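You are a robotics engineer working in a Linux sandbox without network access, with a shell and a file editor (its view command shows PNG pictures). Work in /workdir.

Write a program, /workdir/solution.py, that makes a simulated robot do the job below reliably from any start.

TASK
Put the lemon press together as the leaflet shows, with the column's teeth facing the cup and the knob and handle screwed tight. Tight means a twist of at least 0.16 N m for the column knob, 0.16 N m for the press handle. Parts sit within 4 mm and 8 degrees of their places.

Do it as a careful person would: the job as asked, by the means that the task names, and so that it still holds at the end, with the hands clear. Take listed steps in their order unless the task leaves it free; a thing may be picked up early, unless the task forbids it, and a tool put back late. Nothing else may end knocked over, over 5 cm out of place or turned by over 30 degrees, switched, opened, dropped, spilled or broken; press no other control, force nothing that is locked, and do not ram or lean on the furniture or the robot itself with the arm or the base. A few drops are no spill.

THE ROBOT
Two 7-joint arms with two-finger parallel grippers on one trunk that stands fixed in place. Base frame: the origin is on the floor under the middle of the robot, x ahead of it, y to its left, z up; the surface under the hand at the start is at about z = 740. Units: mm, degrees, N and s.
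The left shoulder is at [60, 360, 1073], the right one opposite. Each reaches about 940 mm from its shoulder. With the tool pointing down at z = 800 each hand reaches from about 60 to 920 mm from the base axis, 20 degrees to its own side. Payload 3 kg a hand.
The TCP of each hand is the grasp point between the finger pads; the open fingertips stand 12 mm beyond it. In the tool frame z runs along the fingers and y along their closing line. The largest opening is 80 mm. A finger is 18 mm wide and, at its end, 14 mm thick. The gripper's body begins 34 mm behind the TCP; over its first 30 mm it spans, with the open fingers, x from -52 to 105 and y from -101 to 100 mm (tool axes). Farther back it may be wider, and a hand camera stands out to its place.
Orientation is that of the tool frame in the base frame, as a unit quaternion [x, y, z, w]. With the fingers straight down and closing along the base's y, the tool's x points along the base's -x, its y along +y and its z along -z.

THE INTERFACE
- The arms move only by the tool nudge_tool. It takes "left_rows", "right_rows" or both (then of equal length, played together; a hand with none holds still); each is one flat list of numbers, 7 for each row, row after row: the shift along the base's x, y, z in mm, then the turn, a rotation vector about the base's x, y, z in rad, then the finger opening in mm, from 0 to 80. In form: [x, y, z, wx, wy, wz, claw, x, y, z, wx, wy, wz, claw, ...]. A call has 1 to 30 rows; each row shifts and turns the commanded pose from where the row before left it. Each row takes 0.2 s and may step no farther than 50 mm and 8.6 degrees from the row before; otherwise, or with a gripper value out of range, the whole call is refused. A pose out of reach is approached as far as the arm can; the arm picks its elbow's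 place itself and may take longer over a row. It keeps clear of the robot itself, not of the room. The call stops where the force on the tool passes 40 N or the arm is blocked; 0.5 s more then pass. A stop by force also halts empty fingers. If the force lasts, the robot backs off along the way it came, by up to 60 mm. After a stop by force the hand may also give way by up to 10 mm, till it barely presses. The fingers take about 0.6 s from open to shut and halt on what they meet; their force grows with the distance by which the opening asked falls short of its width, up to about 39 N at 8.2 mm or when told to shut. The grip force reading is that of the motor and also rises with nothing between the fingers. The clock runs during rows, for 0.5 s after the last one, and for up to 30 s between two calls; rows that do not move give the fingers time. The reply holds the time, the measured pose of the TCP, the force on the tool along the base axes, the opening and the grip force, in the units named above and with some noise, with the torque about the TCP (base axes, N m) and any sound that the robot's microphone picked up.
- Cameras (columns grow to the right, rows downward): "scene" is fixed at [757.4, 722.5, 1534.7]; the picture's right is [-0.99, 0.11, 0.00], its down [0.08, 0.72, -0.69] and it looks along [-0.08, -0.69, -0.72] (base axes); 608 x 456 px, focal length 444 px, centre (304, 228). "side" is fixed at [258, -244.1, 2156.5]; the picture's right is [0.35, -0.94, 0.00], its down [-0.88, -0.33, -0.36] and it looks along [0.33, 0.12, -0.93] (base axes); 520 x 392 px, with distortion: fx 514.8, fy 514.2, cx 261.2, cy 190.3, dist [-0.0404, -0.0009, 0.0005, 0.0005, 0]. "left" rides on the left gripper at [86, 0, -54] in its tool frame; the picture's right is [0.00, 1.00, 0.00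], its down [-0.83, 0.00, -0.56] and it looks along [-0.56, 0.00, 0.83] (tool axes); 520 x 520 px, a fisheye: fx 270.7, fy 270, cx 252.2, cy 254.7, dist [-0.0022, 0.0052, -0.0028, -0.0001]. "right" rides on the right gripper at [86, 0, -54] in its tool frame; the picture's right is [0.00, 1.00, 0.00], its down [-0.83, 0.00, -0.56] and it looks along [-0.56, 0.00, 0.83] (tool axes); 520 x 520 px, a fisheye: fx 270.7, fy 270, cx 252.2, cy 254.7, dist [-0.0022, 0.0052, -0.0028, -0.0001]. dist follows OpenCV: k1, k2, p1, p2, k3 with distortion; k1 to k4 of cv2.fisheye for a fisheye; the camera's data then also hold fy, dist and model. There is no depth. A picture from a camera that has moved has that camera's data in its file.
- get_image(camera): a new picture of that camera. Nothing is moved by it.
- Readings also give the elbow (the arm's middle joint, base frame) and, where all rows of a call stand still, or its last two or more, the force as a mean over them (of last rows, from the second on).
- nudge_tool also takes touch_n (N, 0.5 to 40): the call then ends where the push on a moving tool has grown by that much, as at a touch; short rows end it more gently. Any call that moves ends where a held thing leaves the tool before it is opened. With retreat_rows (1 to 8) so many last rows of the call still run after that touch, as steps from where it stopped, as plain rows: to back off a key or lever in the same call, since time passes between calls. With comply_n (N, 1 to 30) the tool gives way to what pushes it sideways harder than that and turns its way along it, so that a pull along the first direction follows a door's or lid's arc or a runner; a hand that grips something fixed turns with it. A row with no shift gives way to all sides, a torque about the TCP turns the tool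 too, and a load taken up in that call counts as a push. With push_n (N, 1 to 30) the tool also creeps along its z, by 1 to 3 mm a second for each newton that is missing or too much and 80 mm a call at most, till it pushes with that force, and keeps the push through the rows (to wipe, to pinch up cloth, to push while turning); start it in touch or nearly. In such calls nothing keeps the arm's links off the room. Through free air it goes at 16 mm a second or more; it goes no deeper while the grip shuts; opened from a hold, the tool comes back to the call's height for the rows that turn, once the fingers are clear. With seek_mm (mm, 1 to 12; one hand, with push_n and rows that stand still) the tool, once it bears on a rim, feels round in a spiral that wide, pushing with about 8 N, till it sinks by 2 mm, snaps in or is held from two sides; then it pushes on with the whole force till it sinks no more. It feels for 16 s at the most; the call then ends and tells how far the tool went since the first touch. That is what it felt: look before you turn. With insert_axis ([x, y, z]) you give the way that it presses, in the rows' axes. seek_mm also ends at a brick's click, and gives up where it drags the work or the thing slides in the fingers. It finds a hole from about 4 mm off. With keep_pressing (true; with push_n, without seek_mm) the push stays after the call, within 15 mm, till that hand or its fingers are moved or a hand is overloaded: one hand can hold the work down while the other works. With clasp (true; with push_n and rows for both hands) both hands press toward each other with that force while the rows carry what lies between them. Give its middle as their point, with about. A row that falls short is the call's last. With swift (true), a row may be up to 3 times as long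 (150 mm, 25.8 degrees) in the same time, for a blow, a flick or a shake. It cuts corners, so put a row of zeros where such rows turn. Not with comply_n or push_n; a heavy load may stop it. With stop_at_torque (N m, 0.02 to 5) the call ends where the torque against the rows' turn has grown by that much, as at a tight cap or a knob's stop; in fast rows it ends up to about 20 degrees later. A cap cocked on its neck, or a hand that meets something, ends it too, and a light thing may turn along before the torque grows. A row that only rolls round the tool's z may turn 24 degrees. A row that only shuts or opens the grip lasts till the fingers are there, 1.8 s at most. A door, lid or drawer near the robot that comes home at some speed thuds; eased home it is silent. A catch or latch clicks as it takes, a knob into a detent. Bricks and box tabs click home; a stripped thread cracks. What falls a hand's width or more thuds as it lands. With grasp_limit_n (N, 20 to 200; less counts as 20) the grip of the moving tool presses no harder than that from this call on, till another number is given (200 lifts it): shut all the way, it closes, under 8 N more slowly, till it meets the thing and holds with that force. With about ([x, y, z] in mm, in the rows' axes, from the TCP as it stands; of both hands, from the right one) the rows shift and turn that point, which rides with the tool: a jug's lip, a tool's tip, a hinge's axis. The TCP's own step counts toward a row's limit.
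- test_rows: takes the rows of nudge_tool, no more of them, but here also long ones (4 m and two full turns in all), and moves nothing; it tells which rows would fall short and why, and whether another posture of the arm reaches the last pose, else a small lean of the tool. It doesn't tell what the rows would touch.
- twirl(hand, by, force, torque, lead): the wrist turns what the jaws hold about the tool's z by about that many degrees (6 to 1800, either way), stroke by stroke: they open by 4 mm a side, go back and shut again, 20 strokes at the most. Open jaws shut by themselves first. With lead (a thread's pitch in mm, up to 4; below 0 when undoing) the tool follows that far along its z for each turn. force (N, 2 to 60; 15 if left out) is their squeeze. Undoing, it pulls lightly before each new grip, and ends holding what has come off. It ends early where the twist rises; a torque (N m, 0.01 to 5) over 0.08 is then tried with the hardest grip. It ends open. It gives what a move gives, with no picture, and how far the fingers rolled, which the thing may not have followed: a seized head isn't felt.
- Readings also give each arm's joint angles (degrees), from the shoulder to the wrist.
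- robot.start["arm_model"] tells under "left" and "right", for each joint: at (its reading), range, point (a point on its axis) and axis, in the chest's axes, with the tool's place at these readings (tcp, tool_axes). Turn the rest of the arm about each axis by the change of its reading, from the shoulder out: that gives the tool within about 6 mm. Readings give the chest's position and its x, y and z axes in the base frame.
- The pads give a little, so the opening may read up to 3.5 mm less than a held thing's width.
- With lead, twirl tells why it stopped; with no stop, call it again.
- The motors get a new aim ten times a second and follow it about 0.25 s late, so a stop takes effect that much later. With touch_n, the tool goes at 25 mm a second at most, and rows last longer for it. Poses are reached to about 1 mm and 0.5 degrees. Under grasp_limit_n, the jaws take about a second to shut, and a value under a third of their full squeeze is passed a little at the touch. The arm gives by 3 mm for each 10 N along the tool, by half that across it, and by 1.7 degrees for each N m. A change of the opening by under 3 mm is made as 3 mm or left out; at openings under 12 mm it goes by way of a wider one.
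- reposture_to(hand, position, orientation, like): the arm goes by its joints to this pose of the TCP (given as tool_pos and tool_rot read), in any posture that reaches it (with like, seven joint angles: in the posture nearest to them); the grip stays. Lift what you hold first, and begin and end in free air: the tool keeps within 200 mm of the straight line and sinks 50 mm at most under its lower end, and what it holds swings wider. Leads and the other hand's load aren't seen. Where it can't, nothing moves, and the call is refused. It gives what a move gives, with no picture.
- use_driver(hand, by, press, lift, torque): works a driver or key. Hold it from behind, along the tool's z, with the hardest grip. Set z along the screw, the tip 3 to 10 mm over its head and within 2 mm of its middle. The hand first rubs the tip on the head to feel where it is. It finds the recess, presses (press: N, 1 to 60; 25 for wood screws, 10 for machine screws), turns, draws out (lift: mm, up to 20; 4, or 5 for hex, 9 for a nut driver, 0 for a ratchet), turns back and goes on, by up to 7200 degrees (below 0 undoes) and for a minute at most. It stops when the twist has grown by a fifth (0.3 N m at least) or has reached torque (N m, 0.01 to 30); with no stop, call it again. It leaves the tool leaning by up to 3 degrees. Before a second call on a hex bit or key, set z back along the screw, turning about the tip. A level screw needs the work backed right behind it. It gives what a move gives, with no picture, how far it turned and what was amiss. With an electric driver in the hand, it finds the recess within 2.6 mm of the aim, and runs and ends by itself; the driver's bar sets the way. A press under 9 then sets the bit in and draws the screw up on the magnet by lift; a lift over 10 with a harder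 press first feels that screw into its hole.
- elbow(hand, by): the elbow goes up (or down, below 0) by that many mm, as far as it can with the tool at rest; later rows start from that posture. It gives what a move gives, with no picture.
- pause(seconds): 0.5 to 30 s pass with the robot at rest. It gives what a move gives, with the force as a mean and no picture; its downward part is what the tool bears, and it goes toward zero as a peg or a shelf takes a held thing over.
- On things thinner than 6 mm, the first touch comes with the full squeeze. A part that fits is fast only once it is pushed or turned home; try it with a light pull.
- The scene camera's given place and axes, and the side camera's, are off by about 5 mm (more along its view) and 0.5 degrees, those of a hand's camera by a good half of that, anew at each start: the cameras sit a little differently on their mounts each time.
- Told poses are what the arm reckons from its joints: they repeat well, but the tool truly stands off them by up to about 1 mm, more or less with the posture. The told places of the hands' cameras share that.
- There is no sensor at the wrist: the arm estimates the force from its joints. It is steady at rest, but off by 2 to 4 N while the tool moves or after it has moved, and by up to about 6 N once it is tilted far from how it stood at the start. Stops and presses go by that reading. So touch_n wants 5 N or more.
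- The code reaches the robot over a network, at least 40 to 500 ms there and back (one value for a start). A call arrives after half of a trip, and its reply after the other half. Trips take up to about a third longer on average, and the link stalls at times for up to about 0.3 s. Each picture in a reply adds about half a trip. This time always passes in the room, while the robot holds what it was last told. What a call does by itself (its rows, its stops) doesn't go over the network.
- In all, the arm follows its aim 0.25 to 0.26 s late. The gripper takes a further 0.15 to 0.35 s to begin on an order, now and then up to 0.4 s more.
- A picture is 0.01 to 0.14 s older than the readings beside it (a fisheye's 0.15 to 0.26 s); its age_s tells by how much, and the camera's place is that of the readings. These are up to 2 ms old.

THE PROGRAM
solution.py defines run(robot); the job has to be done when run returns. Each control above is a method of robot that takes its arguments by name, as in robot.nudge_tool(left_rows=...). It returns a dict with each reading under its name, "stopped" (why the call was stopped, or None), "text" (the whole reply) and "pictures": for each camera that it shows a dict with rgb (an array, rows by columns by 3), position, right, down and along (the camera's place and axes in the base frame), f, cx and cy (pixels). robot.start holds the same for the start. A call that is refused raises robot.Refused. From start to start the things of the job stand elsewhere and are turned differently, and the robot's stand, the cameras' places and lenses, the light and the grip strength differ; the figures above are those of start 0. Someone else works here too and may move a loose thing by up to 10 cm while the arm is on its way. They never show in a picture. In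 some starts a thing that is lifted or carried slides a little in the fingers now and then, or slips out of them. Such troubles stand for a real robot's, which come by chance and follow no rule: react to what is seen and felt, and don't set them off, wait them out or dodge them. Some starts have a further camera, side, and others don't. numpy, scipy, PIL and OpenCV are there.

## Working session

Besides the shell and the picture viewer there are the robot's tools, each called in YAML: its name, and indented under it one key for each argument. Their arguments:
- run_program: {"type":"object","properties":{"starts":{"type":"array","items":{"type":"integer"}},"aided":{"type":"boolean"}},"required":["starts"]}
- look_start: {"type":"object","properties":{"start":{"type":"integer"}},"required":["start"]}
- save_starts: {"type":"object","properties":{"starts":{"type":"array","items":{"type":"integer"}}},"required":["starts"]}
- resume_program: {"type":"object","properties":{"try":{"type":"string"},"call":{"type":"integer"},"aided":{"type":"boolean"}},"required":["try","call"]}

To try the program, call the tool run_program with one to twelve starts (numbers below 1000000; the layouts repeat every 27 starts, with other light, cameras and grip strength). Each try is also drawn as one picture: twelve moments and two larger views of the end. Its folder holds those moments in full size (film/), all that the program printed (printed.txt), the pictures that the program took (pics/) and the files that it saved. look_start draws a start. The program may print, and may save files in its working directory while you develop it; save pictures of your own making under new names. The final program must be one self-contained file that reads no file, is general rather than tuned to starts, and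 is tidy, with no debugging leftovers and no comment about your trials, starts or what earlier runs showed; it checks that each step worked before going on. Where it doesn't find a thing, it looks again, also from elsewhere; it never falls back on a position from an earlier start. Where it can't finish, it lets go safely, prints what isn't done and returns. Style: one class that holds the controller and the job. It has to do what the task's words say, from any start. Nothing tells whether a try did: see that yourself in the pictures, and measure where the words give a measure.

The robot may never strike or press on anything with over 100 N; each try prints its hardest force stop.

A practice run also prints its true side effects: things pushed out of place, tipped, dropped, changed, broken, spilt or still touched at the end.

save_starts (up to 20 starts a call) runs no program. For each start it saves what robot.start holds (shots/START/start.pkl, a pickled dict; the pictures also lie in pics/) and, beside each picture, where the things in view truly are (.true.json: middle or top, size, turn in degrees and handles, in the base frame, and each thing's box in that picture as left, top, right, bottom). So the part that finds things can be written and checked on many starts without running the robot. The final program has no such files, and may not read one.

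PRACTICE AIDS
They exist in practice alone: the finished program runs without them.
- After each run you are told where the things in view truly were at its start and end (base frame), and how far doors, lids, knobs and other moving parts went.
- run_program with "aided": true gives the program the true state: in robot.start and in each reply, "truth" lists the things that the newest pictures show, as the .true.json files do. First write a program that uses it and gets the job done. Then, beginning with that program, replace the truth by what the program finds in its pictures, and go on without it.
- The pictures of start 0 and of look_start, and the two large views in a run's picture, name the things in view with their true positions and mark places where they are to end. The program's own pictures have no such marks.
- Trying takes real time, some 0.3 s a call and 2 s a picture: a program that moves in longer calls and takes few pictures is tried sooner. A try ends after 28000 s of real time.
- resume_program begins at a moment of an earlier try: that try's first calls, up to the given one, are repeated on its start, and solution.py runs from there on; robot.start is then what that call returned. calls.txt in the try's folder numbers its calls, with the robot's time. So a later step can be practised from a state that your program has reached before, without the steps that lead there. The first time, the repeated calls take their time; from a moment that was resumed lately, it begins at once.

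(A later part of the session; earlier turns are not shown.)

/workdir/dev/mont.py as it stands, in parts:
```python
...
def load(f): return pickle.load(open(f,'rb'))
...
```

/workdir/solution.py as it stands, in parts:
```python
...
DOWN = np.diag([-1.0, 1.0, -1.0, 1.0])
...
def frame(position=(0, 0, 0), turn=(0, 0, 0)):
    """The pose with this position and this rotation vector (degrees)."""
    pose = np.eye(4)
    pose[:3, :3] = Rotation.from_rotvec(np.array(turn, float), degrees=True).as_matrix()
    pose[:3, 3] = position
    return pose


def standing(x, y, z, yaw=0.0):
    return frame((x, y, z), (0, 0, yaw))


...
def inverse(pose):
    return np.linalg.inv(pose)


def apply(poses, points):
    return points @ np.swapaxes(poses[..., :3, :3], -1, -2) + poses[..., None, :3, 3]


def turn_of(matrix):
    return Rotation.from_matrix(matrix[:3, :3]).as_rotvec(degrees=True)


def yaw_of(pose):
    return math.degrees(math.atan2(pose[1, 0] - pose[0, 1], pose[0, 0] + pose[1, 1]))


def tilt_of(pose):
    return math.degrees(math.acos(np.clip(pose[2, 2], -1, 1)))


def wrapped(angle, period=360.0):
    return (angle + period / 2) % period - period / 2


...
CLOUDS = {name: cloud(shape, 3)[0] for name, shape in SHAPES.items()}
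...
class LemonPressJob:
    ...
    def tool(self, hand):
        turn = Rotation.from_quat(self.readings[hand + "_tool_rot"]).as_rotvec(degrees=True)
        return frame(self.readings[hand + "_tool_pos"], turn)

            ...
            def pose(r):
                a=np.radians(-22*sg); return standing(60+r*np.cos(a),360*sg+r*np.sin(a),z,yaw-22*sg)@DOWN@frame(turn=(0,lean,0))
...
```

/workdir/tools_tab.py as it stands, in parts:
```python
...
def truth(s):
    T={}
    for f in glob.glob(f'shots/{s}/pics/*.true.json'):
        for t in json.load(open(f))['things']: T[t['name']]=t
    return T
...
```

```bash
cd /workdir && sed -n 1,420p src/60_job.py
```

```text
# ---------------------------------------------------------------- the controller and the job

SEARCH_ORDER = ("leaflet", "foot", "block", "arm", "head", "strainer", "funnel", "cup", "spring", "knob")
STATIONS = dict(left=((560, 290, 80), (640, 470, 20), (790, 280, 50), (660, 90, 80)),
                right=((560, -250, 80), (640, -360, 20), (770, -260, 50), (660, -60, 80)))
GOOD_MATCH = 0.5
PROBES = ((0, 0), (0, 0), (1.5, 0), (-1.5, 0), (0, 1.5), (0, -1.5))
PITCH = 1.25


class LemonPressJob:
    def __init__(self, robot):
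        self.robot = robot
        self.readings = dict(robot.start)
        self.gaps = dict.fromkeys(HANDS, 80.0)
        self.mounts = {}                                        # each hand's camera in its tool frame
        self.table = np.ones(GRID.shape[:2], bool)
        self.poses = {}                                         # the things that are found and not held
        self.riders = dict(block=dict(IN_BLOCK), foot={})       # what these two carry, in their own frames
        self.site = None                                        # where the foot is to stand
        self.held = None

    # ------------------------------------------------------------ moving

    def call(self, control, **arguments):
        reply = getattr(self.robot, control)(**arguments)
        self.readings.update(reply)
        return reply["stopped"]

    def tool(self, hand):
        turn = Rotation.from_quat(self.readings[hand + "_tool_rot"]).as_rotvec(degrees=True)
        return frame(self.readings[hand + "_tool_pos"], turn)

    def move(self, hand, goal, step=40.0, turn_step=7.0, **options):
        """Goes straight to the goal. Returns why the arm was stopped, or None."""
        for _ in range(6):
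            way = [*between(hand, self.tool(hand), goal, step, turn_step), goal]
            stopped = self.call("nudge_tool", **{hand + "_rows": rows_along(way[:31], self.gaps[hand])}, **options)
            if stopped or len(way) <= 31:
                break
        return stopped

    def settle(self, hand, goal):
        for _ in range(4):
            error = inverse(goal) @ self.tool(hand)
            if length(error[:3, 3]) < 0.4 and length(turn_of(error)) < 0.25 or self.move(hand, goal, 10):
                break

    def set_gap(self, hand, gap):
        self.gaps[hand] = min(gap, 80.0)
        self.call("nudge_tool", **{hand + "_rows": [0.0] * 6 + [self.gaps[hand]]})

    def obstacles(self, poses):
        """The height map of these things, with a wall beyond the table's ends and back."""
        within = widened(np.logical_or.accumulate(self.table[::-1])[::-1].astype(np.uint8), 32)
        return np.maximum(height_map(poses), np.where(within, 0, TABLE + 200)).astype(np.float32)

    def clear_level(self, hand, goal):
        """The height at which the tool, with what it holds, gets over everything on its way to the goal."""
        way = between(hand, self.tool(hand), goal, 12, 6)
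        way[:, 2, 3] = way[:, 2, 3].max()
        groups = list(body_points(hand, way, self.gaps[hand]))
        if self.held:
            groups.append(apply(way @ self.held.pose, CLOUDS[self.held.name][::3]))
        limit = np.maximum(widened(self.obstacles(self.poses), 16), TABLE) + 14
        return way[0, 2, 3] + max(0, *((limit[cells_of(points)] - points[..., 2]).max() for points in groups))

    def travel(self, hand, goal, stay_up=False):
        """Goes up, across and down to the goal. Returns whether it got there unhindered."""
        level = self.clear_level(hand, goal)
        step = 40 if not self.held else 12 if self.held.name == "foot" else 25
        legs = [shifted(pose, z=level - pose[2, 3]) for pose in (self.tool(hand), goal)] + [goal] * (not stay_up)
        for leg in legs:
            error = inverse(leg) @ self.tool(hand)
            if length(error[:3, 3]) + length(turn_of(error)) > 2 and self.move(hand, leg, step):
                return False
        return True

    def park(self, hand):
        self.travel(hand, standing(460, 340 * SIDE[hand] + 30, TABLE + 340) @ DOWN)

    def reaches(self, hand, poses):
        """Whether the robot reckons that the tool gets through these poses, in this order."""
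        poses = [self.tool(hand), *poses]
        way = [poses[0]] + [pose for a, b in zip(poses, poses[1:]) for pose in between(hand, a, b, 300, 45)[1:]]
        return "fall short" not in self.robot.test_rows(**{hand + "_rows": rows_along(way[:31], 80)})["text"]

    # ------------------------------------------------------------ seeing

    def look(self, hand):
        self.call("get_image", camera=hand)
        picture, tool = self.readings["pictures"][hand], self.tool(hand)
        return Record(rgb=picture["rgb"].astype(np.float32), hand=hand, tool=tool, dist=list(picture["dist"]),
                      gap=self.readings[hand + "_finger_gap"], eye=tool @ self.mounts.get(hand, CAMERA_MOUNT),
                      focal=np.array([picture["f"], picture["fy"]]), centre=np.array([picture["cx"], picture["cy"]]))

    def look_about(self, hand, pose):
        """Views from either side of a pose, as low as is safe."""
        views = []
        for side in (-50, 50):
            if self.travel(hand, pose @ frame((0, side, 0)), stay_up=True):
                views.append(self.look(hand))
        return views

    def calibrate(self, hand, views):
        """Finds how the camera sits on its mount, from where it sees its own fingers."""
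        sights = [(Record(**{**vars(view), "eye": CAMERA_MOUNT}), both_fingers(FINGER_LINES, view.gap), [])
                  for view in views]
        result = fit(sights, CAMERA_MOUNT, (1.9, 1.9, 4.5, 0.2, 0.2, 0.2), 20)
        if result.match < GOOD_MATCH:
            raise RuntimeError(f"the {hand} camera does not see its fingers")
        self.mounts[hand] = inverse(result.motion) @ CAMERA_MOUNT
        for view in views:
            view.eye = view.tool @ self.mounts[hand]

    def blockers(self, view, name):
        """The triangles that may hide a thing in a view: the hand, what it holds, and the other things."""
        faces = [apply(view.tool, joined(PALM, both_fingers(FINGER, view.gap)).faces)]
        if self.held and self.held.name != name:
            faces.append(apply(view.tool @ self.held.pose, SHAPES[self.held.name].faces))
        skipped = (name, *self.riders.get(name, ())) if name not in self.poses else (name,)
        return faces + [apply(pose, SHAPES[other].faces) for other, pose in self.poses.items() if other not in skipped]

    def with_riders(self, name):
        riders = self.riders.get(name, {})
        return joined(SHAPES[name], *(placed(SHAPES[rider], pose) for rider, pose in riders.items()))

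    def put(self, name, pose):
        self.poses[name] = pose
        for base, riders in self.riders.items():
            if name == base:
                self.poses.update({rider: pose @ relative for rider, relative in riders.items()})
            elif name in riders:
                riders[name] = inverse(self.poses[base]) @ pose

    def forget(self, name):
        """Drops what is known of a thing's place, and of the place of what it stands in."""
        name = next((base for base, riders in self.riders.items() if name in riders), name)
        for each in (name, *self.riders.get(name, ())):
            self.poses.pop(each, None)

    def measure(self, name, shape, pose, views, spread, reach):
        """Fits a shape to views. The spread is the doubt sideways, upward, in tilt and in yaw."""
        sideways, upward, tilt, yaw = spread
        if name in PARTS and PARTS[name].is_round:
            yaw = 0.01
        sights = [(view, placed(shape, pose), self.blockers(view, name)) for view in views]
        result = fit(sights, pose, (sideways, sideways, upward, tilt, tilt, yaw), reach)
        result.pose = result.motion @ pose
        return result

    def locate(self, name, views, spread, reach=12):
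        """Corrects the pose of a thing. Returns whether the views show it about where it was thought to be."""
        result = self.measure(name, SHAPES[name], self.poses[name], views, spread, reach)
        if result.match >= GOOD_MATCH:
            self.put(name, result.pose)
        return result.match >= GOOD_MATCH

    def locate_held(self, views):
        """Corrects the pose of the held part in the hand. Returns whether it is still there."""
        held = self.held
        sights = []
        for view in views:
            blockers = [apply(inverse(view.tool), faces) for faces in self.blockers(view, held.name)]
            in_tool = Record(**{**vars(view), "eye": self.mounts[held.hand]})
            sights.append((in_tool, placed(SHAPES[held.name], held.pose), blockers))
        results = [fit(sights, np.eye(4), spread, reach)
                   for spread, reach in (((0.8, 0.5, 0.8, 0.6, 1.5, 0.8), 8), ((3, 1, 4, 1, 6, 1.5), 30))]
        result = results[int(results[1].match > results[0].match + 0.04)]
        if result.match >= GOOD_MATCH - 0.1:
            held.pose = result.motion @ held.pose
        return self.still_holds()

    def still_holds(self):
        return self.readings[self.held.hand + "_finger_gap"] > 0.6 * PARTS[self.held.name].width

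    def search(self, name, volume, views):
        """Looks all over the table for a thing, by colour first and then by its edges."""
        shape = self.with_riders(name)
        free = widened(height_map(self.poses) + ~self.table, 4) == 0
        yaws = np.zeros(1) if name in PARTS and PARTS[name].is_round else np.arange(0, 360, 8.0)
        if name == "leaflet":
            free, yaws = free | True, np.arange(-135, -44, 3.0)
        results = []
        for pose in likely_places(volume, LIDDED.get(name, shape), yaws, free, 6):
            near = sorted(views, key=lambda view: length(view.eye[:2, 3] + [80, 0] - pose[:2, 3]))[:4]
            pose = self.measure(name, shape, pose, near, (8, 0.1, 0.01, 7), 20).pose
            results.append(self.measure(name, shape, pose, near, (2, 0.3, 0.01, 2), 6))
        best = max(results, key=lambda result: result.match)
        if best.match >= GOOD_MATCH:
            self.put(name, best.pose)

    def survey(self):
        """Looks over the table with both hands, from new places each round, till everything is found."""
        for shift in ((0, 0), (-50, 40), (10, -45)):
            views = []
            for hand, other in (HANDS, HANDS[::-1]):
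                self.park(other)
                for x, y, gap in STATIONS[hand]:
                    self.gaps[hand] = gap
                    self.travel(hand, shifted(standing(x, y, TABLE + 300), *shift) @ DOWN, stay_up=True)
                    views.append(self.look(hand))
                if hand not in self.mounts:
                    self.calibrate(hand, [view for view in views if view.hand == hand])
            volume = tone_volume(views)
            self.table = table_top(volume)
            for name in SEARCH_ORDER:
                if name in self.poses and name not in self.riders["foot"]:
                    near = sorted(views, key=lambda view: length(view.eye[:2, 3] - self.poses[name][:2, 3]))[:4]
                    if not self.locate(name, near, (2, 0.3, 0.01, 2), 6):
                        self.forget(name)
            for name in SEARCH_ORDER:
                if name not in self.poses and name not in self.riders["foot"]:
                    self.search(name, volume, views)
            missing = [name for name in SHAPES if name not in self.poses]
            if not missing:
                return
        raise RuntimeError("not found: " + ", ".join(missing))

    # ------------------------------------------------------------ planning

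    def grasp_costs(self, name, hand, poses, upright=False):
        """The best ways for a hand to take a part from among these things, and what each costs."""
        spec = PARTS[name]
        lean = np.degrees(np.arccos(-spec.holds[:, 2, 2]))
        picks = poses[name] @ spec.holds
        cost = lean / 20 + reach_cost(hand, picks, 60)
        usable = np.flatnonzero(np.isfinite(cost) & ((lean < 1) | (not upright)))
        groups = body_points(hand, picks[usable], spec.opening)
        cost = cost[usable] + crowding(groups, self.obstacles(without(poses, name)))
        cost[np.isinf(crowding(groups[1:], height_map({name: poses[name]})))] = np.inf
        best = np.argsort(cost)[:min(40, np.sum(cost < TOO_COSTLY))]
        return spec.holds[usable[best]], cost[best]

    def can_grasp(self, name, poses):
        return any(len(self.grasp_costs(name, hand, poses)[1]) for hand in HANDS)

    def plans(self, name, goals, poses, prices=0.0, rise=40, upright=False):
        """Ways to bring a part to one of the goals with one grasp, cheapest first."""
        heights = self.obstacles(without(poses, name))
        plans = []
        for hand in HANDS:
            holds, cost = self.grasp_costs(name, hand, poses, upright)
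            puts = goals[:, None] @ holds
            rolling = abs(posture(hand, puts).roll - posture(hand, poses[name] @ holds).roll) / 300
            cost = cost + np.reshape(prices, (-1, 1)) + rolling + reach_cost(hand, puts, rise)
            best = np.unravel_index(np.argsort(cost, None)[:min(400, np.isfinite(cost).sum())], cost.shape)
            cost = cost[best] + crowding(body_points(hand, puts[best], PARTS[name].width + 8), heights)
            plans += [Record(name=name, hand=hand, goal=goals[i], hold=holds[j], cost=total)
                      for i, j, total in zip(*best, cost) if np.isfinite(total)]
        return sorted(plans, key=lambda plan: plan.cost)

    def seating_plans(self, name, poses):
        spec = PARTS[name]
        goals = seat_on(name, poses) @ spins(name, 15)
        return self.plans(name, goals, poses, rise=spec.entry - spec.let_go + 20, upright=name in SCREWED)

    def feasible(self, plans):
        """The first of the plans that the robot's own reckoning agrees with."""
        for plan in plans[:3] + plans[3:80:5]:
            pick, put = self.poses[plan.name] @ plan.hold, plan.goal @ plan.hold
            level = max(pick[2, 3], put[2, 3]) + 40
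            over = [shifted(pose, z=level - pose[2, 3]) for pose in (pick, put)]
            if self.reaches(plan.hand, [over[0], pick, *over, put]):
                return plan
        return None

    def loose_parts(self):
        return [name for name in STEPS[1:] if name not in self.riders["foot"]]

    def hindrances(self, name, poses):
        """The fewest loose parts that must go before a part can be grasped, or None if that does not help."""
        others = [other for other in self.loose_parts() if other != name and other in poses]
        near = sorted(others, key=lambda other: length((poses[other] - poses[name])[:2, 3]))[:4]
        near.sort(key=DETOUR.get)
        groups = (group for count in range(3) for group in itertools.combinations(near, count))
        return next((group for group in groups if self.can_grasp(name, without(poses, *group))), None)

    def site_cost(self, site, in_the_way):
        """What it would cost to bring the foot to a site and to build the press there."""
        poses = without(self.poses, *in_the_way)
        cost = 0 if np.allclose(site, poses["foot"]) else cheapest(self.plans("foot", site[None], poses), np.inf) / 2
        for name in STEPS[1:]:
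            if name in poses:
                cost += cheapest(self.seating_plans(name, at_turn_of(name, poses, site)), DETOUR[name])
        return cost

    def choose_site(self):
        """Where both hands can best work on the foot, and which parts are in its way there."""
        sites = np.concatenate([[self.poses["foot"]], lattice(range(590, 800, 22), range(-154, 199, 22), range(0, 360, 20))])
        outlines = apply(sites, FOOTPRINT)
        loose = [name for name in self.loose_parts() if name not in self.riders["block"]]
        crossed = np.array([room_about(outlines, height_map({name: self.poses[name]}) > 0) < 14 for name in loose]).T
        price = 1 + length(outlines - outlines[0]).mean(1) / 60 + 6 * crossed.sum(1)
        price[room_about(outlines, height_map(without(self.poses, "foot", *loose)) + ~self.table > 0) < 12] = np.inf
        price[0], crossed[0] = 0, False
        rough = price.copy()
        for name in STEPS[1:]:
            spec = PARTS[name]
            goals = (sites @ spec.seat)[:, None, None] @ spins(name, 90)[:, None]
            costs = [np.full(len(sites), DETOUR[name])]
            for hand in HANDS:
                holds, cost = self.grasp_costs(name, hand, self.poses, name in SCREWED)
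                costs.append((cost[:8] + reach_cost(hand, goals @ holds[:8], spec.entry + 20)).min((1, 2), initial=np.inf))
            rough += np.min(costs, 0)
        over_stud = (sites @ PARTS["handle"].seat)[:, None] @ grasps((0, 0, 100), SQUARE, 0)
        rough += np.minimum(*(reach_cost(hand, over_stud, 40).min(1) for hand in HANDS))
        options, ranks = [], rough.copy()
        ranks[0] = 0 if np.isfinite(rough[0]) else np.inf
        for _ in range(16):
            index = ranks.argmin()
            in_the_way = list(itertools.compress(loose, crossed[index]))
            options.append((price[index] + self.site_cost(sites[index], in_the_way), index, in_the_way))
            ranks[length(outlines - outlines[index]).mean(1) < 28 * (index > 0) + 1e-6] = np.inf
        _, index, in_the_way = min(options)
        return sites[index], in_the_way

    def aside_plans(self, name, for_part=None):
        """Ways to stand a part on a free spot from which it can be seated, and where it is out of another's way."""
        spots = lattice(range(580, 800, 25), range(-350, 476, 25), [0] if PARTS[name].is_round else range(0, 360, 45))
        others = without(self.poses, name)
        taken = height_map(others) + height_map({"foot": self.site}) + ~self.table > 0
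        room = room_about(apply(spots, CLOUDS[name][::20]), taken)
        reach = np.min([length(spots[:, :2, 3] - SHOULDERS[hand][:2]) for hand in HANDS], 0)
        ranks = np.where(room > 15, 4 * ramp(room, 70, 15) + 4 * ramp(reach, 680, 800), np.inf)
        ranks += length(spots[:, :2, 3] - self.poses[name][:2, 3]) / 200
        goals, prices = [], []
        while len(goals) < 20 and np.isfinite(ranks.min()):
            index = ranks.argmin()
            there = {**others, name: spots[index]}
            price = ranks[index] + cheapest(self.seating_plans(name, at_turn_of(name, there, self.site)), 30)
            if for_part and not self.can_grasp(for_part, without(there, *self.riders["block"].keys() - {name, for_part})):
                price += 30
            goals.append(spots[index] @ spins(name, 30))
            prices += [price] * len(goals[-1])
            ranks[length(spots[:, :2, 3] - spots[index, :2, 3]) + 40 * length(spots[:, 0, :2] - spots[index, 0, :2]) < 55] = np.inf
        return self.plans(name, np.concatenate(goals), self.poses, prices) if goals else []

    # ------------------------------------------------------------ handling

    def let_go(self, hand):
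        """Opens the fingers a little and draws the hand up."""
        self.set_gap(hand, max(self.readings[hand + "_finger_gap"], PARTS[self.held.name].width) + 9)
        self.held = None
        self.move(hand, shifted(self.tool(hand), z=45), 9)

    def pick(self, plan):
        """Takes a part as planned and lifts it a little. Returns whether it is in the hand."""
        name, hand, spec = plan.name, plan.hand, PARTS[plan.name]
        self.park(HANDS[hand == HANDS[0]])
        self.gaps[hand] = spec.opening
        self.travel(hand, shifted(self.poses[name] @ plan.hold, z=55))
        if not self.locate(name, [self.look(hand)], (4, 0.3, 0.3, 3), 20):
            self.forget(name)
            return False
        grasp = self.poses[name] @ plan.hold
        self.settle(hand, shifted(grasp, z=30))
        self.move(hand, grasp, 5, touch_n=8)
        if self.tool(hand)[2, 3] < grasp[2, 3] + 3:
            self.settle(hand, grasp)
            self.set_gap(hand, 0)
        if abs(self.readings[hand + "_finger_gap"] - spec.width) > 4:
            self.set_gap(hand, spec.opening)
            self.move(hand, shifted(grasp, z=55), 9)
            self.forget(name)
            return False
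        pose = self.poses.pop(name)
        in_hand = inverse(self.tool(hand)) @ pose
        self.held = Record(name=name, hand=hand, pose=shifted(in_hand, y=-(in_hand @ plan.hold)[1, 3]))
        for riders in self.riders.values():
            riders.pop(name, None)
        self.move(hand, frame(pose[:3, 2] * (45 if name == "column" else 22)) @ self.tool(hand), 6)
        return self.locate_held([self.look(hand)])

    def lower(self, plan, base):
        """Brings the held part down on its base, or on the table. Returns whether it went all the way."""
        name, hand, spec = plan.name, plan.hand, PARTS[plan.name]
        rise = (spec.entry - spec.let_go if base else 0) + 7
        on_base = inverse(self.poses[base]) @ plan.goal if base else None

        def goal():
            return self.poses[base] @ on_base if base else plan.goal

        def tool_at(*offset):
            return goal() @ frame(offset) @ inverse(self.held.pose)

        views = self.look_about(hand, tool_at(0, 0, rise)) if base else []
        for offset in PROBES:
            self.travel(hand, tool_at(0, 0, rise + 8))
            views.append(self.look(hand))
            if not self.locate_held(views):
                return False
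            if base and not self.locate(base, views, (1.5, 0.8, 0.7, 1.2)):
                return False
            self.settle(hand, tool_at(*offset, rise))
            self.move(hand, tool_at(*offset, -3), 4, touch_n=24 if name == "foot" else 7)
            if not self.still_holds():
                return False
            if (inverse(goal()) @ self.tool(hand) @ self.held.pose)[2, 3] < spec.slack:
                return True
            self.move(hand, tool_at(*offset, rise), 6)
            views = []
        return False

    def twist(self, hand):
        """The mean torque about the tool's axis, with the robot at rest."""
        self.call("pause", seconds=1.5)
        return dot(self.readings[hand + "_torque"], self.tool(hand)[:3, 2])

    def screw_down(self, name, hand):
        """Runs the knob or the handle down its thread and tightens it. Returns whether it is tight."""
        for _ in range(4):
            stopped = self.call("twirl", hand=hand, by=900, force=20, torque=0.22, lead=PITCH)
            if stopped:
                break
        for _ in range(4):
            start = self.tool(hand)
            self.set_gap(hand, 0)
            self.move(hand, start @ frame(turn=(0, 0, 40)), turn_step=2)
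```

```bash
cd /workdir && sed -n '421,$p' src/60_job.py
```

```text
            loaded = self.twist(hand)
            self.set_gap(hand, PARTS[name].width + 9)
            if self.twist(hand) - loaded > 0.2:
                return True
            self.move(hand, start)
        return False

    def put_down(self, plan, base=None):
        """Carries out a plan and looks where the part then is. Returns whether all of it went well."""
        name, hand = plan.name, plan.hand
        done = self.pick(plan) and self.lower(plan, base)
        if not self.held:
            return False
        if done and base and name in SCREWED:
            done = self.screw_down(name, hand)
        pose = self.tool(hand) @ self.held.pose @ frame((0, 0, -PARTS[name].let_go * (name == "spring")))
        self.let_go(hand)
        self.put(name, pose)
        if not self.locate(name, self.look_about(hand, self.tool(hand)), (2.5, 3, 2.5, 3), 20):
            self.forget(name)
            return False
        return done

    # ------------------------------------------------------------ the job

    def set_aside(self, name, for_part=None):
        plan = self.feasible(self.aside_plans(name, for_part))
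        if not plan:
            raise RuntimeError(f"there is no way to move the {name}")
        return self.put_down(plan)

    def make_way(self, name):
        """Moves off what keeps the hands from a part. Returns whether that went well."""
        hindrances = self.hindrances(name, self.poses)
        if hindrances is None:
            raise RuntimeError(f"the {name} is out of reach")
        return all(self.set_aside(other, name) for other in hindrances)

    def set_up_foot(self):
        self.site, in_the_way = self.choose_site()
        if not all(self.make_way(name) and self.set_aside(name) for name in in_the_way):
            return False
        if not np.allclose(self.site, self.poses["foot"]):
            plan = self.feasible(self.plans("foot", self.site[None], self.poses))
            return bool(plan) and self.put_down(plan)
        return True

    def fetch_early(self):
        """Brings nearer the parts that would be out of reach behind the press."""
        self.site = self.poses["foot"]
        for name in STEPS[3:]:
            if not self.can_grasp(name, at_turn_of(name, without(self.poses, *set(STEPS[1:]) - {name}), self.site)):
                if not (self.make_way(name) and self.set_aside(name)):
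                    return False
        return True

    def in_place(self, name):
        error = inverse(self.poses["foot"] @ PARTS[name].seat) @ self.poses[name]
        angle = tilt_of(error) if PARTS[name].is_round else length(turn_of(error))
        return length(error[:3, 3]) < 4 and angle < 7

    def add_part(self, name):
        self.site = self.poses["foot"]
        if not self.make_way(name):
            return False
        plan = self.feasible(self.seating_plans(name, self.poses))
        if not plan:
            self.set_aside(name)
            return False
        if not (self.put_down(plan, PARTS[name].base) and self.in_place(name)):
            return False
        self.riders["foot"][name] = inverse(self.poses["foot"]) @ self.poses[name]
        return True

    def insist(self, step, *arguments):
        """Repeats a step till it has worked, finding again whatever is not where it was."""
        for _ in range(6):
            if len(self.poses) < len(SHAPES):
                self.survey()
            if step(*arguments):
                return
        raise RuntimeError("a step did not work after several tries")

    def run(self):
        try:
            self.insist(self.set_up_foot)
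            self.insist(self.fetch_early)
            for name in STEPS[1:]:
                self.insist(self.add_part, name)
        except (RuntimeError, self.robot.Refused) as trouble:
            print(f"Stopped: {trouble}. Not fitted: {', '.join(self.loose_parts())}.")
        for hand in HANDS:
            self.park(hand)


def run(robot):
    LemonPressJob(robot).run()
```

```bash
cd /workdir && cat dev/eng.py dev/t9.py dev/t11.py dev/t12.py dev/mont.py dev/t7.py; ls runs; ls runs/017_start20 2>/dev/null | head; cat dev/alib.py
```

```text
import sys,re,glob,pickle,os
sys.path.insert(0,'/workdir/dev'); sys.path.insert(0,'/workdir')
from mont import *
for f in ('10_geometry','20_shapes','25_consts','30_vision','40_search','50_plan','60_job'): exec(compile(open(f'/workdir/src/{f}.py').read(),f,'exec'))
def parse(path='/workdir/dev/shapes_src.txt'):
    out={}
    for m in re.finditer(r'^(\w+) = (.*?)(?=^\w+ = |\Z)',open(path).read(),re.S|re.M):
        names={}; vals=[]; labs=[]
        def sub(k):
            t=k.group(1)
            if t in names: return f'P[{names[t]}]'
            n,_,v=t.rpartition('='); vals.append(float(v)); labs.append(n)
            if n: names[n]=len(vals)-1
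            return f'P[{len(vals)-1}]'
        out[m.group(1)]=Record(code=re.sub(r'\{([^}]*)\}',sub,m.group(2)).strip(),vals=np.array(vals),labs=labs,text=m.group(2))
    return out
def build(s,P=None): return eval(s.code,globals(),{'P':s.vals if P is None else P})
def retext(s):
    it=iter(s.vals); seen=set()
    def sub(k):
        t=k.group(1)
        if t in seen: return k.group(0)
        n,_,v=t.rpartition('='); seen.add(n); return '{'+(n+'=' if n else '')+f'{next(it):.2f}'+'}'
    return re.sub(r'\{([^}]*)\}',sub,s.text)
MOUNT=frame((86.5,0,-54.6)); MOUNT[:3,:3]=np.array([[0,1,0],[-.827,0,-.5622],[-.5622,0,.827]]).T
def mkview(p):
    told=np.eye(4); told[:3,:3]=np.array([p['right'],p['down'],p['along']]).T; told[:3,3]=p['position']
    tool=np.eye(4); tool[:3,3],tool[:3,:3]=p['tool']
    return Record(rgb=p['rgb'].astype(np.float32),eye=tool@MOUNT,told=told,tool=tool,gap=p['gap'],hand=p['cam'],focal=np.array([p['f'],p['fy']]),centre=np.array([p['cx'],p['cy']]),dist=list(p['dist']),truth={t['name']:t for t in p.get('truth') or []})
def LV(run,n): v=mkview(load(glob.glob(f'/workdir/runs/{run}*/{n:03d}_*.pkl')[0])); v.id=f'{run},{n}'; return v
NAMES=dict(foot='press foot',cup='juice cup',column='toothed column',arm='ring arm',funnel='juice funnel',strainer='strainer cone',spring='return spring',head='press head',knob='column knob',handle='press handle',block='drying block',leaflet='press leaflet')
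OFF={'foot':(0,45),'arm':(0,49),'funnel':(-11.5,0),'head':(-10.5,43.5)}
def tpose(n,t): return standing(*t['centre'][:2],t['foot_top_z'][0],t['yaw'])@frame((*OFF.get(n,(0,0)),0))
def hand_faces(v):
    g=v.gap/2
    s=joined(box(0,-11,11,g-1,g+16,-12,13.5),box(0,-11,11,-g-16,-g+1,-12,13.5),box(0,-12,12,g+5,g+28,-40,-8),box(0,-12,12,-g-28,-g-5,-40,-8),box(0,-30,23,-104,104,-50,-35))
    return apply(v.tool,s.faces)
def overlay(v,items,S=600,pad=15):
    pts=[]
    for shape,bl in items:
        e=visible_edges(shape,v,bl)
        if len(e.points): o,c=nearest_edge(edge_strength(v,e,4)); pts.append(np.c_[e.pixels,o,c])
    pts=np.concatenate(pts) if pts else np.array([[0,0,9,0],[520,520,9,0.]])
    lo,hi=pts[:,:2].min(0)-pad,pts[:,:2].max(0)+pad; k=S/max(hi-lo); c=(lo+hi)/2
    M=np.array([[k,0,S/2-k*c[0]],[0,k,S/2-k*c[1]]])
    im=cv2.warpAffine(np.ascontiguousarray(v.rgb[:,:,::-1]).astype(np.uint8),M,(S,S),flags=cv2.INTER_CUBIC)
    for x,y,o,cl in pts:
        col=(255,255,0) if cl<.15 else (0,255,0) if abs(o)<.8 else (255,0,255)
        cv2.circle(im,tuple(np.rint((M@[x,y,1])*16).astype(int)),20,col,-1,cv2.LINE_AA,4)
    return lab(im,getattr(v,'id',''))
from t7 import *
def offline(s):
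    st=pickle.load(open(rundir(s)+'/start.pkl','rb')); J=LemonPressJob(Record(start=st)); V,T=getviews(s)
    vol=tone_volume(V); J.table=table_top(vol); out=[]; om=J.measure; log=[]
    def meas(*a):
        r=om(*a); log.append(r); return r
    J.measure=meas
    for n in SEARCH_ORDER:
        log.clear(); J.search(n,vol,V)
        if n not in J.poses: out.append(f'{n[:4]} NONE {max(r.match for r in log[1::2]):.2f}'); continue
        p=J.poses[n]; tp=tpose(n,T[NAMES[n]]) if NAMES[n] in T else p
        wrong=[r.match for r in log[1::2] if length(r.pose[:2,3]-p[:2,3])>6 or abs(wrapped(yaw_of(r.pose)-yaw_of(p)))>8]
        e=length(p[:2,3]-tp[:2,3]); a=0 if n in ROUND else abs(wrapped(yaw_of(p)-yaw_of(tp)))
        out.append(f'{n[:4]} {100*max(r.match for r in log[1::2]):.0f}/{100*max(wrong+[0]):.0f}'+(f' ERR{e:.0f},{a:.0f}' if e>2.5 or a>2.5 else ''))
    del J.measure
    return J,out
if __name__=='__main__':
    for s in map(int,sys.argv[1:]):
        t0=time.time(); J,out=offline(s); print(s,f'{time.time()-t0:.0f}s','|'.join(out),flush=True)
        pickle.dump((J.poses,J.table),open(f'/tmp/world{s}.pkl','wb'))
from t9 import *
np.seterr(invalid='ignore')
def d(pl): return '--' if not pl else f"{pl.hand[0]}{np.degrees(np.arccos(-pl.hold[2,2])):.0f}:{pl.cost:.0f}"
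class Sim(LemonPressJob):
    def feasible(s,plans): return plans[0] if plans else None
    def put_down(s,plan,base=None):
        s.out.append((plan.name[:3]+' ' if base else f'[{plan.name}>{plan.goal[0,3]:.0f},{plan.goal[1,3]:.0f},{yaw_of(plan.goal):.0f}]')+d(plan))
        for r in s.riders.values(): r.pop(plan.name,None)
        s.poses[plan.name]=s.poses['foot']@PARTS[plan.name].seat if base else plan.goal; return True
    def park(s,h): pass
for s in map(int,sys.argv[1:]):
    st=pickle.load(open(rundir(s)+'/start.pkl','rb')); J=Sim(Record(start=st,Refused=KeyboardInterrupt)); J.poses,T=pickle.load(open(f'/tmp/world{s}.pkl','rb')); J.out=[]
    i,j=np.nonzero(T); T[i.min():i.max()+1,j.min():j.max()+1]=True; J.table=T
    t0=time.time(); J.run(); print(s,f'{time.time()-t0:.0f}s','|'.join(J.out),flush=True)
from t9 import *
np.seterr(invalid='ignore')
ims=[]
for s in map(int,sys.argv[1:]):
    st=pickle.load(open(rundir(s)+'/start.pkl','rb')); J=LemonPressJob(Record(start=st)); J.poses,J.table=pickle.load(open(f'/tmp/world{s}.pkl','rb'))
    H=J.obstacles(J.poses); im=cv2.applyColorMap((np.clip(H-730,0,220)/220*255).astype(np.uint8),cv2.COLORMAP_TURBO); im[H==0]=255
    im=cv2.resize(im,None,fx=2,fy=2,interpolation=0); px=lambda p:(int((p[1]+660)/2),int((p[0]-500)/2))
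    for h in HANDS: cv2.circle(im,px(SHOULDERS[h]),390,(150,150,150),1)
    bad=[]
    for n in PARTS:
        c=min([np.inf]+[x for h in HANDS for x in J.grasp_costs(n,h,J.poses)[1][:1]])
        cv2.putText(im,f'{n[:3]}{c:.0f}',px(J.poses[n][:2,3]+[-22,-25]),0,.45,(0,0,255) if c>5 else (0,0,0),1,cv2.LINE_AA)
    ims.append(lab(im,str(s)))
mont(ims,3,'/workdir/v.png')
import pickle,cv2,numpy as np,glob,sys,os
def load(f): return pickle.load(open(f,'rb'))
def mont(ims,cols,out='v.png'):
    h=max(i.shape[0] for i in ims); w=max(i.shape[1] for i in ims)
    ims=[cv2.copyMakeBorder(i,0,h-i.shape[0],0,w-i.shape[1],0) for i in ims]
    while len(ims)%cols: ims.append(ims[0]*0)
    cv2.imwrite(out,np.vstack([np.hstack(ims[i:i+cols]) for i in range(0,len(ims),cols)]))
def lab(im,t):
    im=np.ascontiguousarray(im); cv2.putText(im,t,(4,16),0,0.5,(0,255,255),1,cv2.LINE_AA); return im
if __name__=='__main__':
    cols=int(sys.argv[1]); fs=sys.argv[2:]
    mont([lab(load(f)['rgb'][:,:,::-1],os.path.basename(f)) for f in fs],cols)
from ba import *
def getviews(s):
    V=[mkview(load(glob.glob(rundir(s)+f'/{k:03d}*.pkl')[0])) for k in range(8)]
    for h in HANDS:
        r=fit([(Record(**{**vars(v),'eye':MOUNT}),both_fingers(FINGER_LINES,v.gap),[]) for v in V if v.hand==h],MOUNT,(1.9,1.9,4.5,.2,.2,.2),20)
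        for v in V:
            if v.hand==h: v.eye=v.tool@inverse(r.motion)@MOUNT
    T={}
    for v in V: T.update(v.truth)
    return V,T
ROUND=('cup','strainer','spring','knob','handle')
if __name__=='__main__':
  for s in map(int,sys.argv[1:]):
    V,T=getviews(s); t0=time.time(); vol=tone_volume(V); t1=time.time()
    table=table_top(vol); allowed=cv2.erode(table.astype(np.uint8),np.ones((5,5)))>0; out=[str(GRID[table].min(0))+str(GRID[table].max(0))]
    for n in ('leaflet','foot','block','arm','head','funnel','strainer','cup','spring','knob'):
        sh=LIDDED.get(n,SHAPES[n])
        if n=='block': sh=joined(sh,*[placed(SHAPES[k],p) for k,p in IN_BLOCK.items()])
        yaws=np.array([0.]) if n in ROUND else np.arange(-120,-59,3.) if n=='leaflet' else np.arange(0,360,8.)
        P=likely_places(vol,sh,yaws,allowed|(n=='leaflet'),3)
        if NAMES[n] in T: tp=tpose(n,T[NAMES[n]])
        else: tp=P[0][1]
        err=[(length(p[:2,3]-tp[:2,3]),0 if n in ROUND else abs(wrapped(yaw_of(p)-yaw_of(tp)))) for sc,p in P]
        ok=[i for i,e in enumerate(err) if e[0]<(25 if n=='leaflet' else 15) and e[1]<20]
        out.append(f"{n[:4]} {P[0][0]:.2f}/{P[1][0]:.2f} "+(f"#{ok[0]} {err[ok[0]][0]:.0f},{err[ok[0]][1]:.0f}" if ok else 'MISS'))
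        c=np.rint((apply(tp,cloud(sh,3)[0])[:,:2]-GRID[0,0])/CELL).astype(int); c=c[(c>=0).all(1)&(c<allowed.shape).all(1)]
        m=np.zeros(allowed.shape,np.uint8); m[tuple(c.T)]=1; allowed&=cv2.dilate(m,np.ones((5,5)))==0
    print(s,f'{t1-t0:.1f} {time.time()-t1:.1f}',' | '.join(out))
002_start1
004_start0
005_start0
006_start4
007_start14
008_start3
009_start3
010_start3
011_start3
012_start3
013_start3
014_start3
015_start0
015_start1
015_start10
015_start11
015_start2
015_start3
015_start4
015_start5
015_start6
015_start7
015_start8
015_start9
016_start12
016_start13
016_start14
016_start15
016_start16
016_start17
016_start18
016_start19
017_start20
017_start21
017_start22
017_start23
017_start24
017_start25
017_start26
018_start21
000_left.pkl
001_right.pkl
002_left.pkl
003_right.pkl
004_left.pkl
005_right.pkl
006_left.pkl
007_right.pkl
calls.txt
film
OFF={'press foot':(0,45),'ring arm':(0,51),'juice funnel':(-11.5,0),'press head':(-10.5,43.5)}
PARK={'left':[520,400,1080],'right':[520,-400,1080]}
class A(X):
    def frame(s,n):
        t=s.truth[n]; R=Rz(t['yaw']); o=np.array(t['centre'])+R@[*OFF.get(n,(0,0)),0]; o[2]=t['foot_top_z'][0]; return o,t['yaw']
    def yaw(s,h):
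        if not hasattr(s,'yw'): s.yw={'left':0,'right':0}
        R=s.pose(h)[1]@DOWN.T; y=np.degrees(np.arctan2(R[1,0],R[0,0])); q=s.last[h+'_joint angles'][6]
        ref=(q-15) if h=='left' else (15-q)
        return y+360*round((ref-y)/360)
    def to(s,h,p,yaw,**k):
        y0=s.yaw(h); p0=s.pose(h)[0]; n=max(1,math.ceil(abs(yaw-y0)/120))
        for i in range(1,n+1): r=s.go(h,p0+(np.array(p)-p0)*i/n,Rz(y0+(yaw-y0)*i/n)@DOWN,**k)
        return r
    def fine(s,h,p,yaw):
        for i in range(4):
            s.to(h,p,yaw)
            if np.linalg.norm(s.pose(h)[0]-p)<0.5: break
    def up(s,h,z=1060): s.go(h,[*s.pose(h)[0][:2],z],step=25)
    def wrap(s,h,y,sym=360):
        c=-50 if h=='left' else 50
        if sym<360: c=0
        return y+sym*round((c-y)/sym)
    def show(s,n): t=s.truth[n]; print('   ',n,t['centre'],t['yaw'],'tilt',t['tilt'],t['foot_top_z'])
    def pick(s,h,n,loc,ryaw,gap,sym=360,yaw=None,**k):
        o,y=s.frame(n); p=o+Rz(y)@np.array(loc,float); ty=s.wrap(h,y+ryaw,sym) if yaw is None else yaw
        s.up(h); s.to(h,[p[0],p[1],1060],ty,gap=gap); s.fine(h,p+[0,0,50],ty); s.pic(h,'pre_'+n.split()[-1])
        s.go(h,p,Rz(ty)@DOWN,step=8,touch_n=8); s.st(h,'at '+n)
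        s.grip(h,0,**k); s.st(h,'grip'); s.pic(h,'grip_'+n.split()[-1])
        s.rel=(Rz(-y)@(s.pose(h)[0]-o),s.yaw(h)-y)
        s.by(h,[0,0,45],step=5); s.upd(s.r.pause(seconds=.6)); s.st(h,'lifted'); s.pic(h,'held_'+n.split()[-1]); s.show(n)
    def side(s,h,n,c):
        o='left' if h=='right' else 'right'; sg=1 if o=='right' else -1
        R=Rz(90*sg)@Ry(-30)@DOWN
        s.look(o,np.array(c)+[0,-sg*300,20],R,'side_'+n)
    def park(s,h): s.up(h,1100); s.to(h,PARK[h],0)
    def place(s,h,n,o,y,hover,depth,free=False,safe=1060,**k):
        rp,ry=s.rel
        if free: ty=y; y=ty-ry
        else: ty=s.wrap(h,y+ry)
        p=np.array(o,float)+Rz(y)@rp
        s.up(h,safe); s.to(h,[p[0],p[1],safe],ty,step=25); s.fine(h,p+[0,0,hover],ty); s.st(h,'hover'); s.pic(h,'hover_'+n.split()[-1]); s.show(n)
        r=s.go(h,p+[0,0,-depth],Rz(ty)@DOWN,step=3,touch_n=7); s.st(h,f'down aim {p}'); s.pic(h,'down_'+n.split()[-1]); s.show(n)
    def release(s,h,n,extra=12):
        s.grip(h,min(80,s.last[h+'_finger_gap']+extra)); print('   ',[l for l in s.last['text'].split('\n') if 'sound' in l or 'hear' in l]); s.by(h,[0,0,50],step=8); s.pic(h,'rel_'+n.split()[-1]); s.show(n); s.up(h,1100)
```

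View /workdir/start0/pics/000_scene.png

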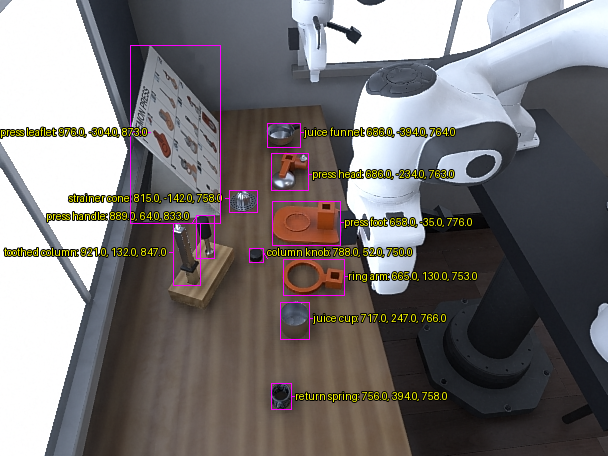

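```bash
cd /workdir && df -h . | tail -1; du -sh runs; ls runs/018_start21 runs/018_start21/pics runs/017_start20/pics | head -60; head -20 runs/017_start20/calls.txt | cut -c1-200; cat dev/xlib.py; python3 -c "
import pickle
p=pickle.load(open('runs/017_start20/000_left.pkl','rb'));print(p.keys()); print(p['truth'][:3])"
```

```text
/dev/vda        252G  2.3G   79G   3% /
767M	runs
runs/017_start20/pics:
000_left.json
000_left.png
000_right.json
000_right.png
000_scene.json
000_scene.png
000_side.json
000_side.png
002_left.json
002_left.png
003_right.json
003_right.png
006_left.json
006_left.png
007_right.json
007_right.png
009_left.json
009_left.png
010_right.json
010_right.png
013_left.json
013_left.png
014_right.json
014_right.png

runs/018_start21:
calls.txt
film
film.png
pics
printed.txt
solution.py

runs/018_start21/pics:
000_left.json
000_left.png
000_right.json
000_right.png
000_scene.json
000_scene.png
000_side.json
000_side.png
1 2.1 s nudge_tool
2 2.4 s get_image
3 2.8 s get_image
4 5.2 s nudge_tool
5 5.5 s get_image
6 5.9 s get_image
7 8.3 s nudge_tool
8 8.6 s get_image
9 9.1 s get_image
10 11.3 s nudge_tool
11 11.6 s get_image
12 12.1 s get_image
import numpy as np, pickle, math, time, os
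from scipy.spatial.transform import Rotation as Rot
DOWN=np.diag([-1.,1,-1])
def Rz(d): return Rot.from_euler('z',d,degrees=True).as_matrix()
def Ry(d): return Rot.from_euler('y',d,degrees=True).as_matrix()
def Rx(d): return Rot.from_euler('x',d,degrees=True).as_matrix()
CAM=np.array([86.,0,-54])
class X:
    def __init__(s,robot):
        s.r=robot; s.last=dict(robot.start); s.gap={h:min(80,s.last[h+'_finger_gap']) for h in('left','right')}
        s.n=0; s.truth={}; s.upd(robot.start)
    def upd(s,r):
        s.last.update(r)
        for t in r.get('truth',[]) or []:
            if isinstance(t,dict): s.truth[t['name']]=t
        return r
    def pose(s,h): return np.array(s.last[h+'_tool_pos'],float),Rot.from_quat(s.last[h+'_tool_rot']).as_matrix()
    def st(s,h,tag=''):
        p,R=s.pose(h); l=s.last
        e=Rot.from_matrix(R@DOWN.T).as_euler('xyz',degrees=True)
        print(f"{tag} t={l['clock']} {h} p={p} rpy={e.round(1)} F={l[h+'_wrist_force']} T={l[h+'_torque']} gap={l[h+'_finger_gap']} gf={l[h+'_grip_force']} q={l[h+'_joint angles']} stop={l['stopped']}")
    def rows(s,h,rows,**k):
        return s.upd(s.r.nudge_tool(**{h+'_rows':[float(v) for r in rows for v in r]},**k))
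    def go(s,h,p=None,R=None,gap=None,step=40,astep=8,**k):
        p0,R0=s.pose(h)
        p=p0 if p is None else np.array(p,float); R=R0 if R is None else R
        if gap is not None: s.gap[h]=gap
        w=Rot.from_matrix(R@R0.T).as_rotvec(); d=p-p0
        n=max(1,math.ceil(np.linalg.norm(d)/step),math.ceil(np.degrees(np.linalg.norm(w))/astep))
        rows=[[*(d/n),*(w/n),s.gap[h]]]*n
        while rows:
            r=s.rows(h,rows[:30],**k); rows=rows[30:]
            if r['stopped']: break
        return r
    def by(s,h,d,**k):
        return s.go(h,s.pose(h)[0]+np.array(d,float),**k)
    def grip(s,h,g,**k):
        s.gap[h]=g
        return s.rows(h,[[0]*6+[g]],**k)
    def pic(s,cam,name=None):
        r=s.upd(s.r.get_image(camera=cam)); p=dict(r['pictures'][cam])
        if cam in('left','right'): p['tool']=s.pose(cam); p['gap']=s.last[cam+'_finger_gap']; p['q']=s.last[cam+'_joint angles']
        p['truth']=r.get('truth'); p['cam']=cam
        pickle.dump(p,open(f'{s.n:03d}_{name or cam}.pkl','wb')); s.n+=1
        return p
    def look(s,h,c,R,name=None):
        s.go(h,np.array(c,float)-R@CAM,R); s.st(h,name or ''); return s.pic(h,name)
dict_keys(['position', 'right', 'down', 'along', 'f', 'cx', 'cy', 'fy', 'dist', 'model', 'age_s', 'rgb', 'tool', 'gap', 'q', 'truth', 'cam'])
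[{'name': 'press foot', 'centre': [727.0, 48.0, 776.0], 'size': [120.0, 170.0, 72.0], 'yaw': -91.0, 'tilt': 0, 'foot_top_z': [740.0, 812.0]}, {'name': 'juice cup', 'centre': [624.0, 420.0, 766.0], 'size': [56.0, 55.0, 52.0], 'yaw': 75.0, 'tilt': 0, 'foot_top_z': [740.0, 792.0]}, {'name': 'toothed column', 'centre': [879.0, 243.0, 847.0], 'size': [28.0, 28.0, 202.0], 'yaw': 7.0, 'tilt': 0, 'foot_top_z': [746.0, 948.0]}]
```

```bash
cd /workdir && cat > dev/hook.py <<'EOF'


# ================= DEV HOOK
import pickle as _pk, time as _time, traceback as _tb, copy as _copy
_NAMES=dict(foot='press foot',cup='juice cup',column='toothed column',arm='ring arm',funnel='juice funnel',strainer='strainer cone',spring='return spring',head='press head',knob='column knob',handle='press handle',block='drying block',leaflet='press leaflet')
_OFF={'foot':(0,45),'arm':(0,49),'funnel':(-11.5,0),'head':(-10.5,43.5)}
_S=Record(f=None,depth=0,n=0,truth={},job=None,short=[])
def _log(t):
    if _S.f is None: _S.f=open('log.txt','w')
    _S.f.write(f"{_S.n:4d} {_S.job.readings['clock']:6.1f} "+'  '*_S.depth+t+'\n'); _S.f.flush()
def _p(p): return f"({p[0,3]:.1f},{p[1,3]:.1f},{p[2,3]:.1f} y{yaw_of(p):.1f} t{tilt_of(p):.1f})"
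def _tp(p):
    q=p@inverse(DOWN); return f"({p[0,3]:.1f},{p[1,3]:.1f},{p[2,3]:.1f} y{yaw_of(q):.1f} t{tilt_of(q):.1f})"
def _a(a):
    if isinstance(a,np.ndarray): return (_p(a) if a[2,2]>0 else _tp(a)) if a.shape==(4,4) else 'arr'
    if isinstance(a,Record):
        if hasattr(a,'hold'): return f"<{a.name} {a.hand} cost {a.cost:.1f} goal{_p(a.goal)} hold{_tp(a.hold)}>"
        if hasattr(a,'rgb'): return f'v{a.id}'
        if hasattr(a,'match'): return f"m{a.match:.2f} s{a.seen:.2f}"+(_p(a.pose) if hasattr(a,'pose') else '')
        return 'rec'
    if isinstance(a,(list,tuple)): return '['+' '.join(_a(x) for x in a[:8])+']'
    if isinstance(a,dict): return 'dict'
    if isinstance(a,float): return f'{a:.2f}'
    return str(a)
def _err(n,p):
    t=_S.truth.get(_NAMES[n])
    if not t: return ''
    tp=standing(*t['centre'][:2],t['foot_top_z'][0],t['yaw'])@frame((*_OFF.get(n,(0,0)),0))
    c=CLOUDS[n]; mid=apply(p,((c.min(0)+c.max(0))/2)[None])[0]; w=apply(p,c)
    e=mid-t['centre']
    return f" ERR({e[0]:.1f},{e[1]:.1f},{w[:,2].min()-t['foot_top_z'][0]:.1f} y{wrapped(yaw_of(p)-t['yaw']):.0f}) truetilt {t['tilt']} z{t['foot_top_z'][0]}"
def _wrap(name,quiet=False):
    if not hasattr(LemonPressJob,name): return
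    f=getattr(LemonPressJob,name)
    def g(self,*a,**k):
        head=name+' '+' '.join(_a(x) for x in a)+' '.join(f' {x}={_a(y)}' for x,y in k.items())
        if not quiet: _log('> '+head)
        _S.depth+=1; t0=_time.process_time()
        try: r=f(self,*a,**k)
        finally: _S.depth-=1
        extra=''
        if name in('locate','search') and a[0] in self.poses: extra=_p(self.poses[a[0]])+_err(a[0],self.poses[a[0]])
        if name=='locate_held' and self.held:
            p=self.tool(self.held.hand)@self.held.pose; extra=f"inhand {self.held.pose[:3,3].round(1)} world"+_p(p)+_err(self.held.name,p)
        if name in('put_down','set_aside','survey') : _S.short.append(f"{name[:3]}:{_a(a[0])[1:14] if name=='put_down' else ' '.join(map(str,a))}={r}")
        dt=_time.process_time()-t0
        _log(('' if quiet else '< ')+(head if quiet else name)+' = '+_a(r)+' '+extra+(f' cpu{dt:.0f}' if dt>3 else ''))
        return r
    setattr(LemonPressJob,name,g)
for _n in 'survey set_up_foot fetch_early add_part set_aside make_way put_down pick lower screw_down let_go park recover stand_up lay_down inspect teeth_side find_again check'.split(): _wrap(_n)
for _n in 'locate locate_held search choose_site feasible in_place twist hindrances'.split(): _wrap(_n,True)
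_fit=fit
def fit(sights,axes,spread,reach):
    r=_fit(sights,axes,spread,reach)
    if not _S.mute: m=inverse(axes)@r.motion@axes; _log(f"  fit m{r.match:.2f} s{r.seen:.2f} d{m[:3,3].round(1)} r{turn_of(m).round(1)}")
    return r
_S.mute=False
_search=LemonPressJob.search
def _s(self,*a,**k):
    _S.mute=True
    try: return _search(self,*a,**k)
    finally: _S.mute=False
LemonPressJob.search=_s
_call=LemonPressJob.call
def _c(self,control,**k):
    r=_call(self,control,**k); _S.n+=1; L=self.readings
    for t in L.get('truth') or []: _S.truth[t['name']]=t
    if control!='get_image':
        h='left' if 'left_rows' in k or k.get('hand')=='left' else 'right' if 'right_rows' in k or k.get('hand')=='right' else (self.held.hand if self.held else 'left')
        o={x:y for x,y in k.items() if not x.endswith('_rows') and x!='hand'}
        sound=' '.join(l for l in L['text'].split('\n') if 'sound' in l or 'hear' in l)
        _log(f". {control[:5]} {h[0]} {_tp(self.tool(h))} g{L[h+'_finger_gap']} F{L[h+'_wrist_force']} T{L[h+'_torque']} q7={L[h+'_joint angles'][6]} {o or ''} {'STOP '+r if r else ''} {sound}"+(' TXT '+L['text'].split('\n')[0] if control=='twirl' else ''))
        if r and 'touch' not in r and control!='twirl': _S.short.append(f'STOP@{_S.n}:{r[:40]}')
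    return r
LemonPressJob.call=_c
_reaches=LemonPressJob.reaches
def _r(self,*a):
    r=_reaches(self,*a); _S.n+=1; return r
LemonPressJob.reaches=_r
_look=LemonPressJob.look
def _l(self,hand):
    v=_look(self,hand); v.id=_S.n
    _pk.dump(dict(view={**vars(v),'rgb':v.rgb.astype(np.uint8)},poses=self.poses,held=self.held,mounts=self.mounts,riders=self.riders,truth=dict(_S.truth),table=self.table,site=self.site),open(f'v{v.id:04d}.pkl','wb'))
    return v
LemonPressJob.look=_l
def run(robot):
    J=_S.job=LemonPressJob(robot); t0=_time.time()
    try: J.run()
    except Exception: print(_tb.format_exc()[-900:])
    bad=[s for s in _S.short if not s.endswith('=True')]
    print(f"calls {_S.n} wall {_time.time()-t0:.0f}s",' | '.join(bad)[:700])
EOF
cat > mk.sh <<'EOF'
#!/bin/bash
cd /workdir; cat src/*.py > solution.py
[ "$1" = final ] || cat dev/hook.py >> solution.py
python3 -m py_compile solution.py && wc solution.py
EOF
chmod +x mk.sh; ./mk.sh
```

```text
 1226  7168 61583 solution.py
```

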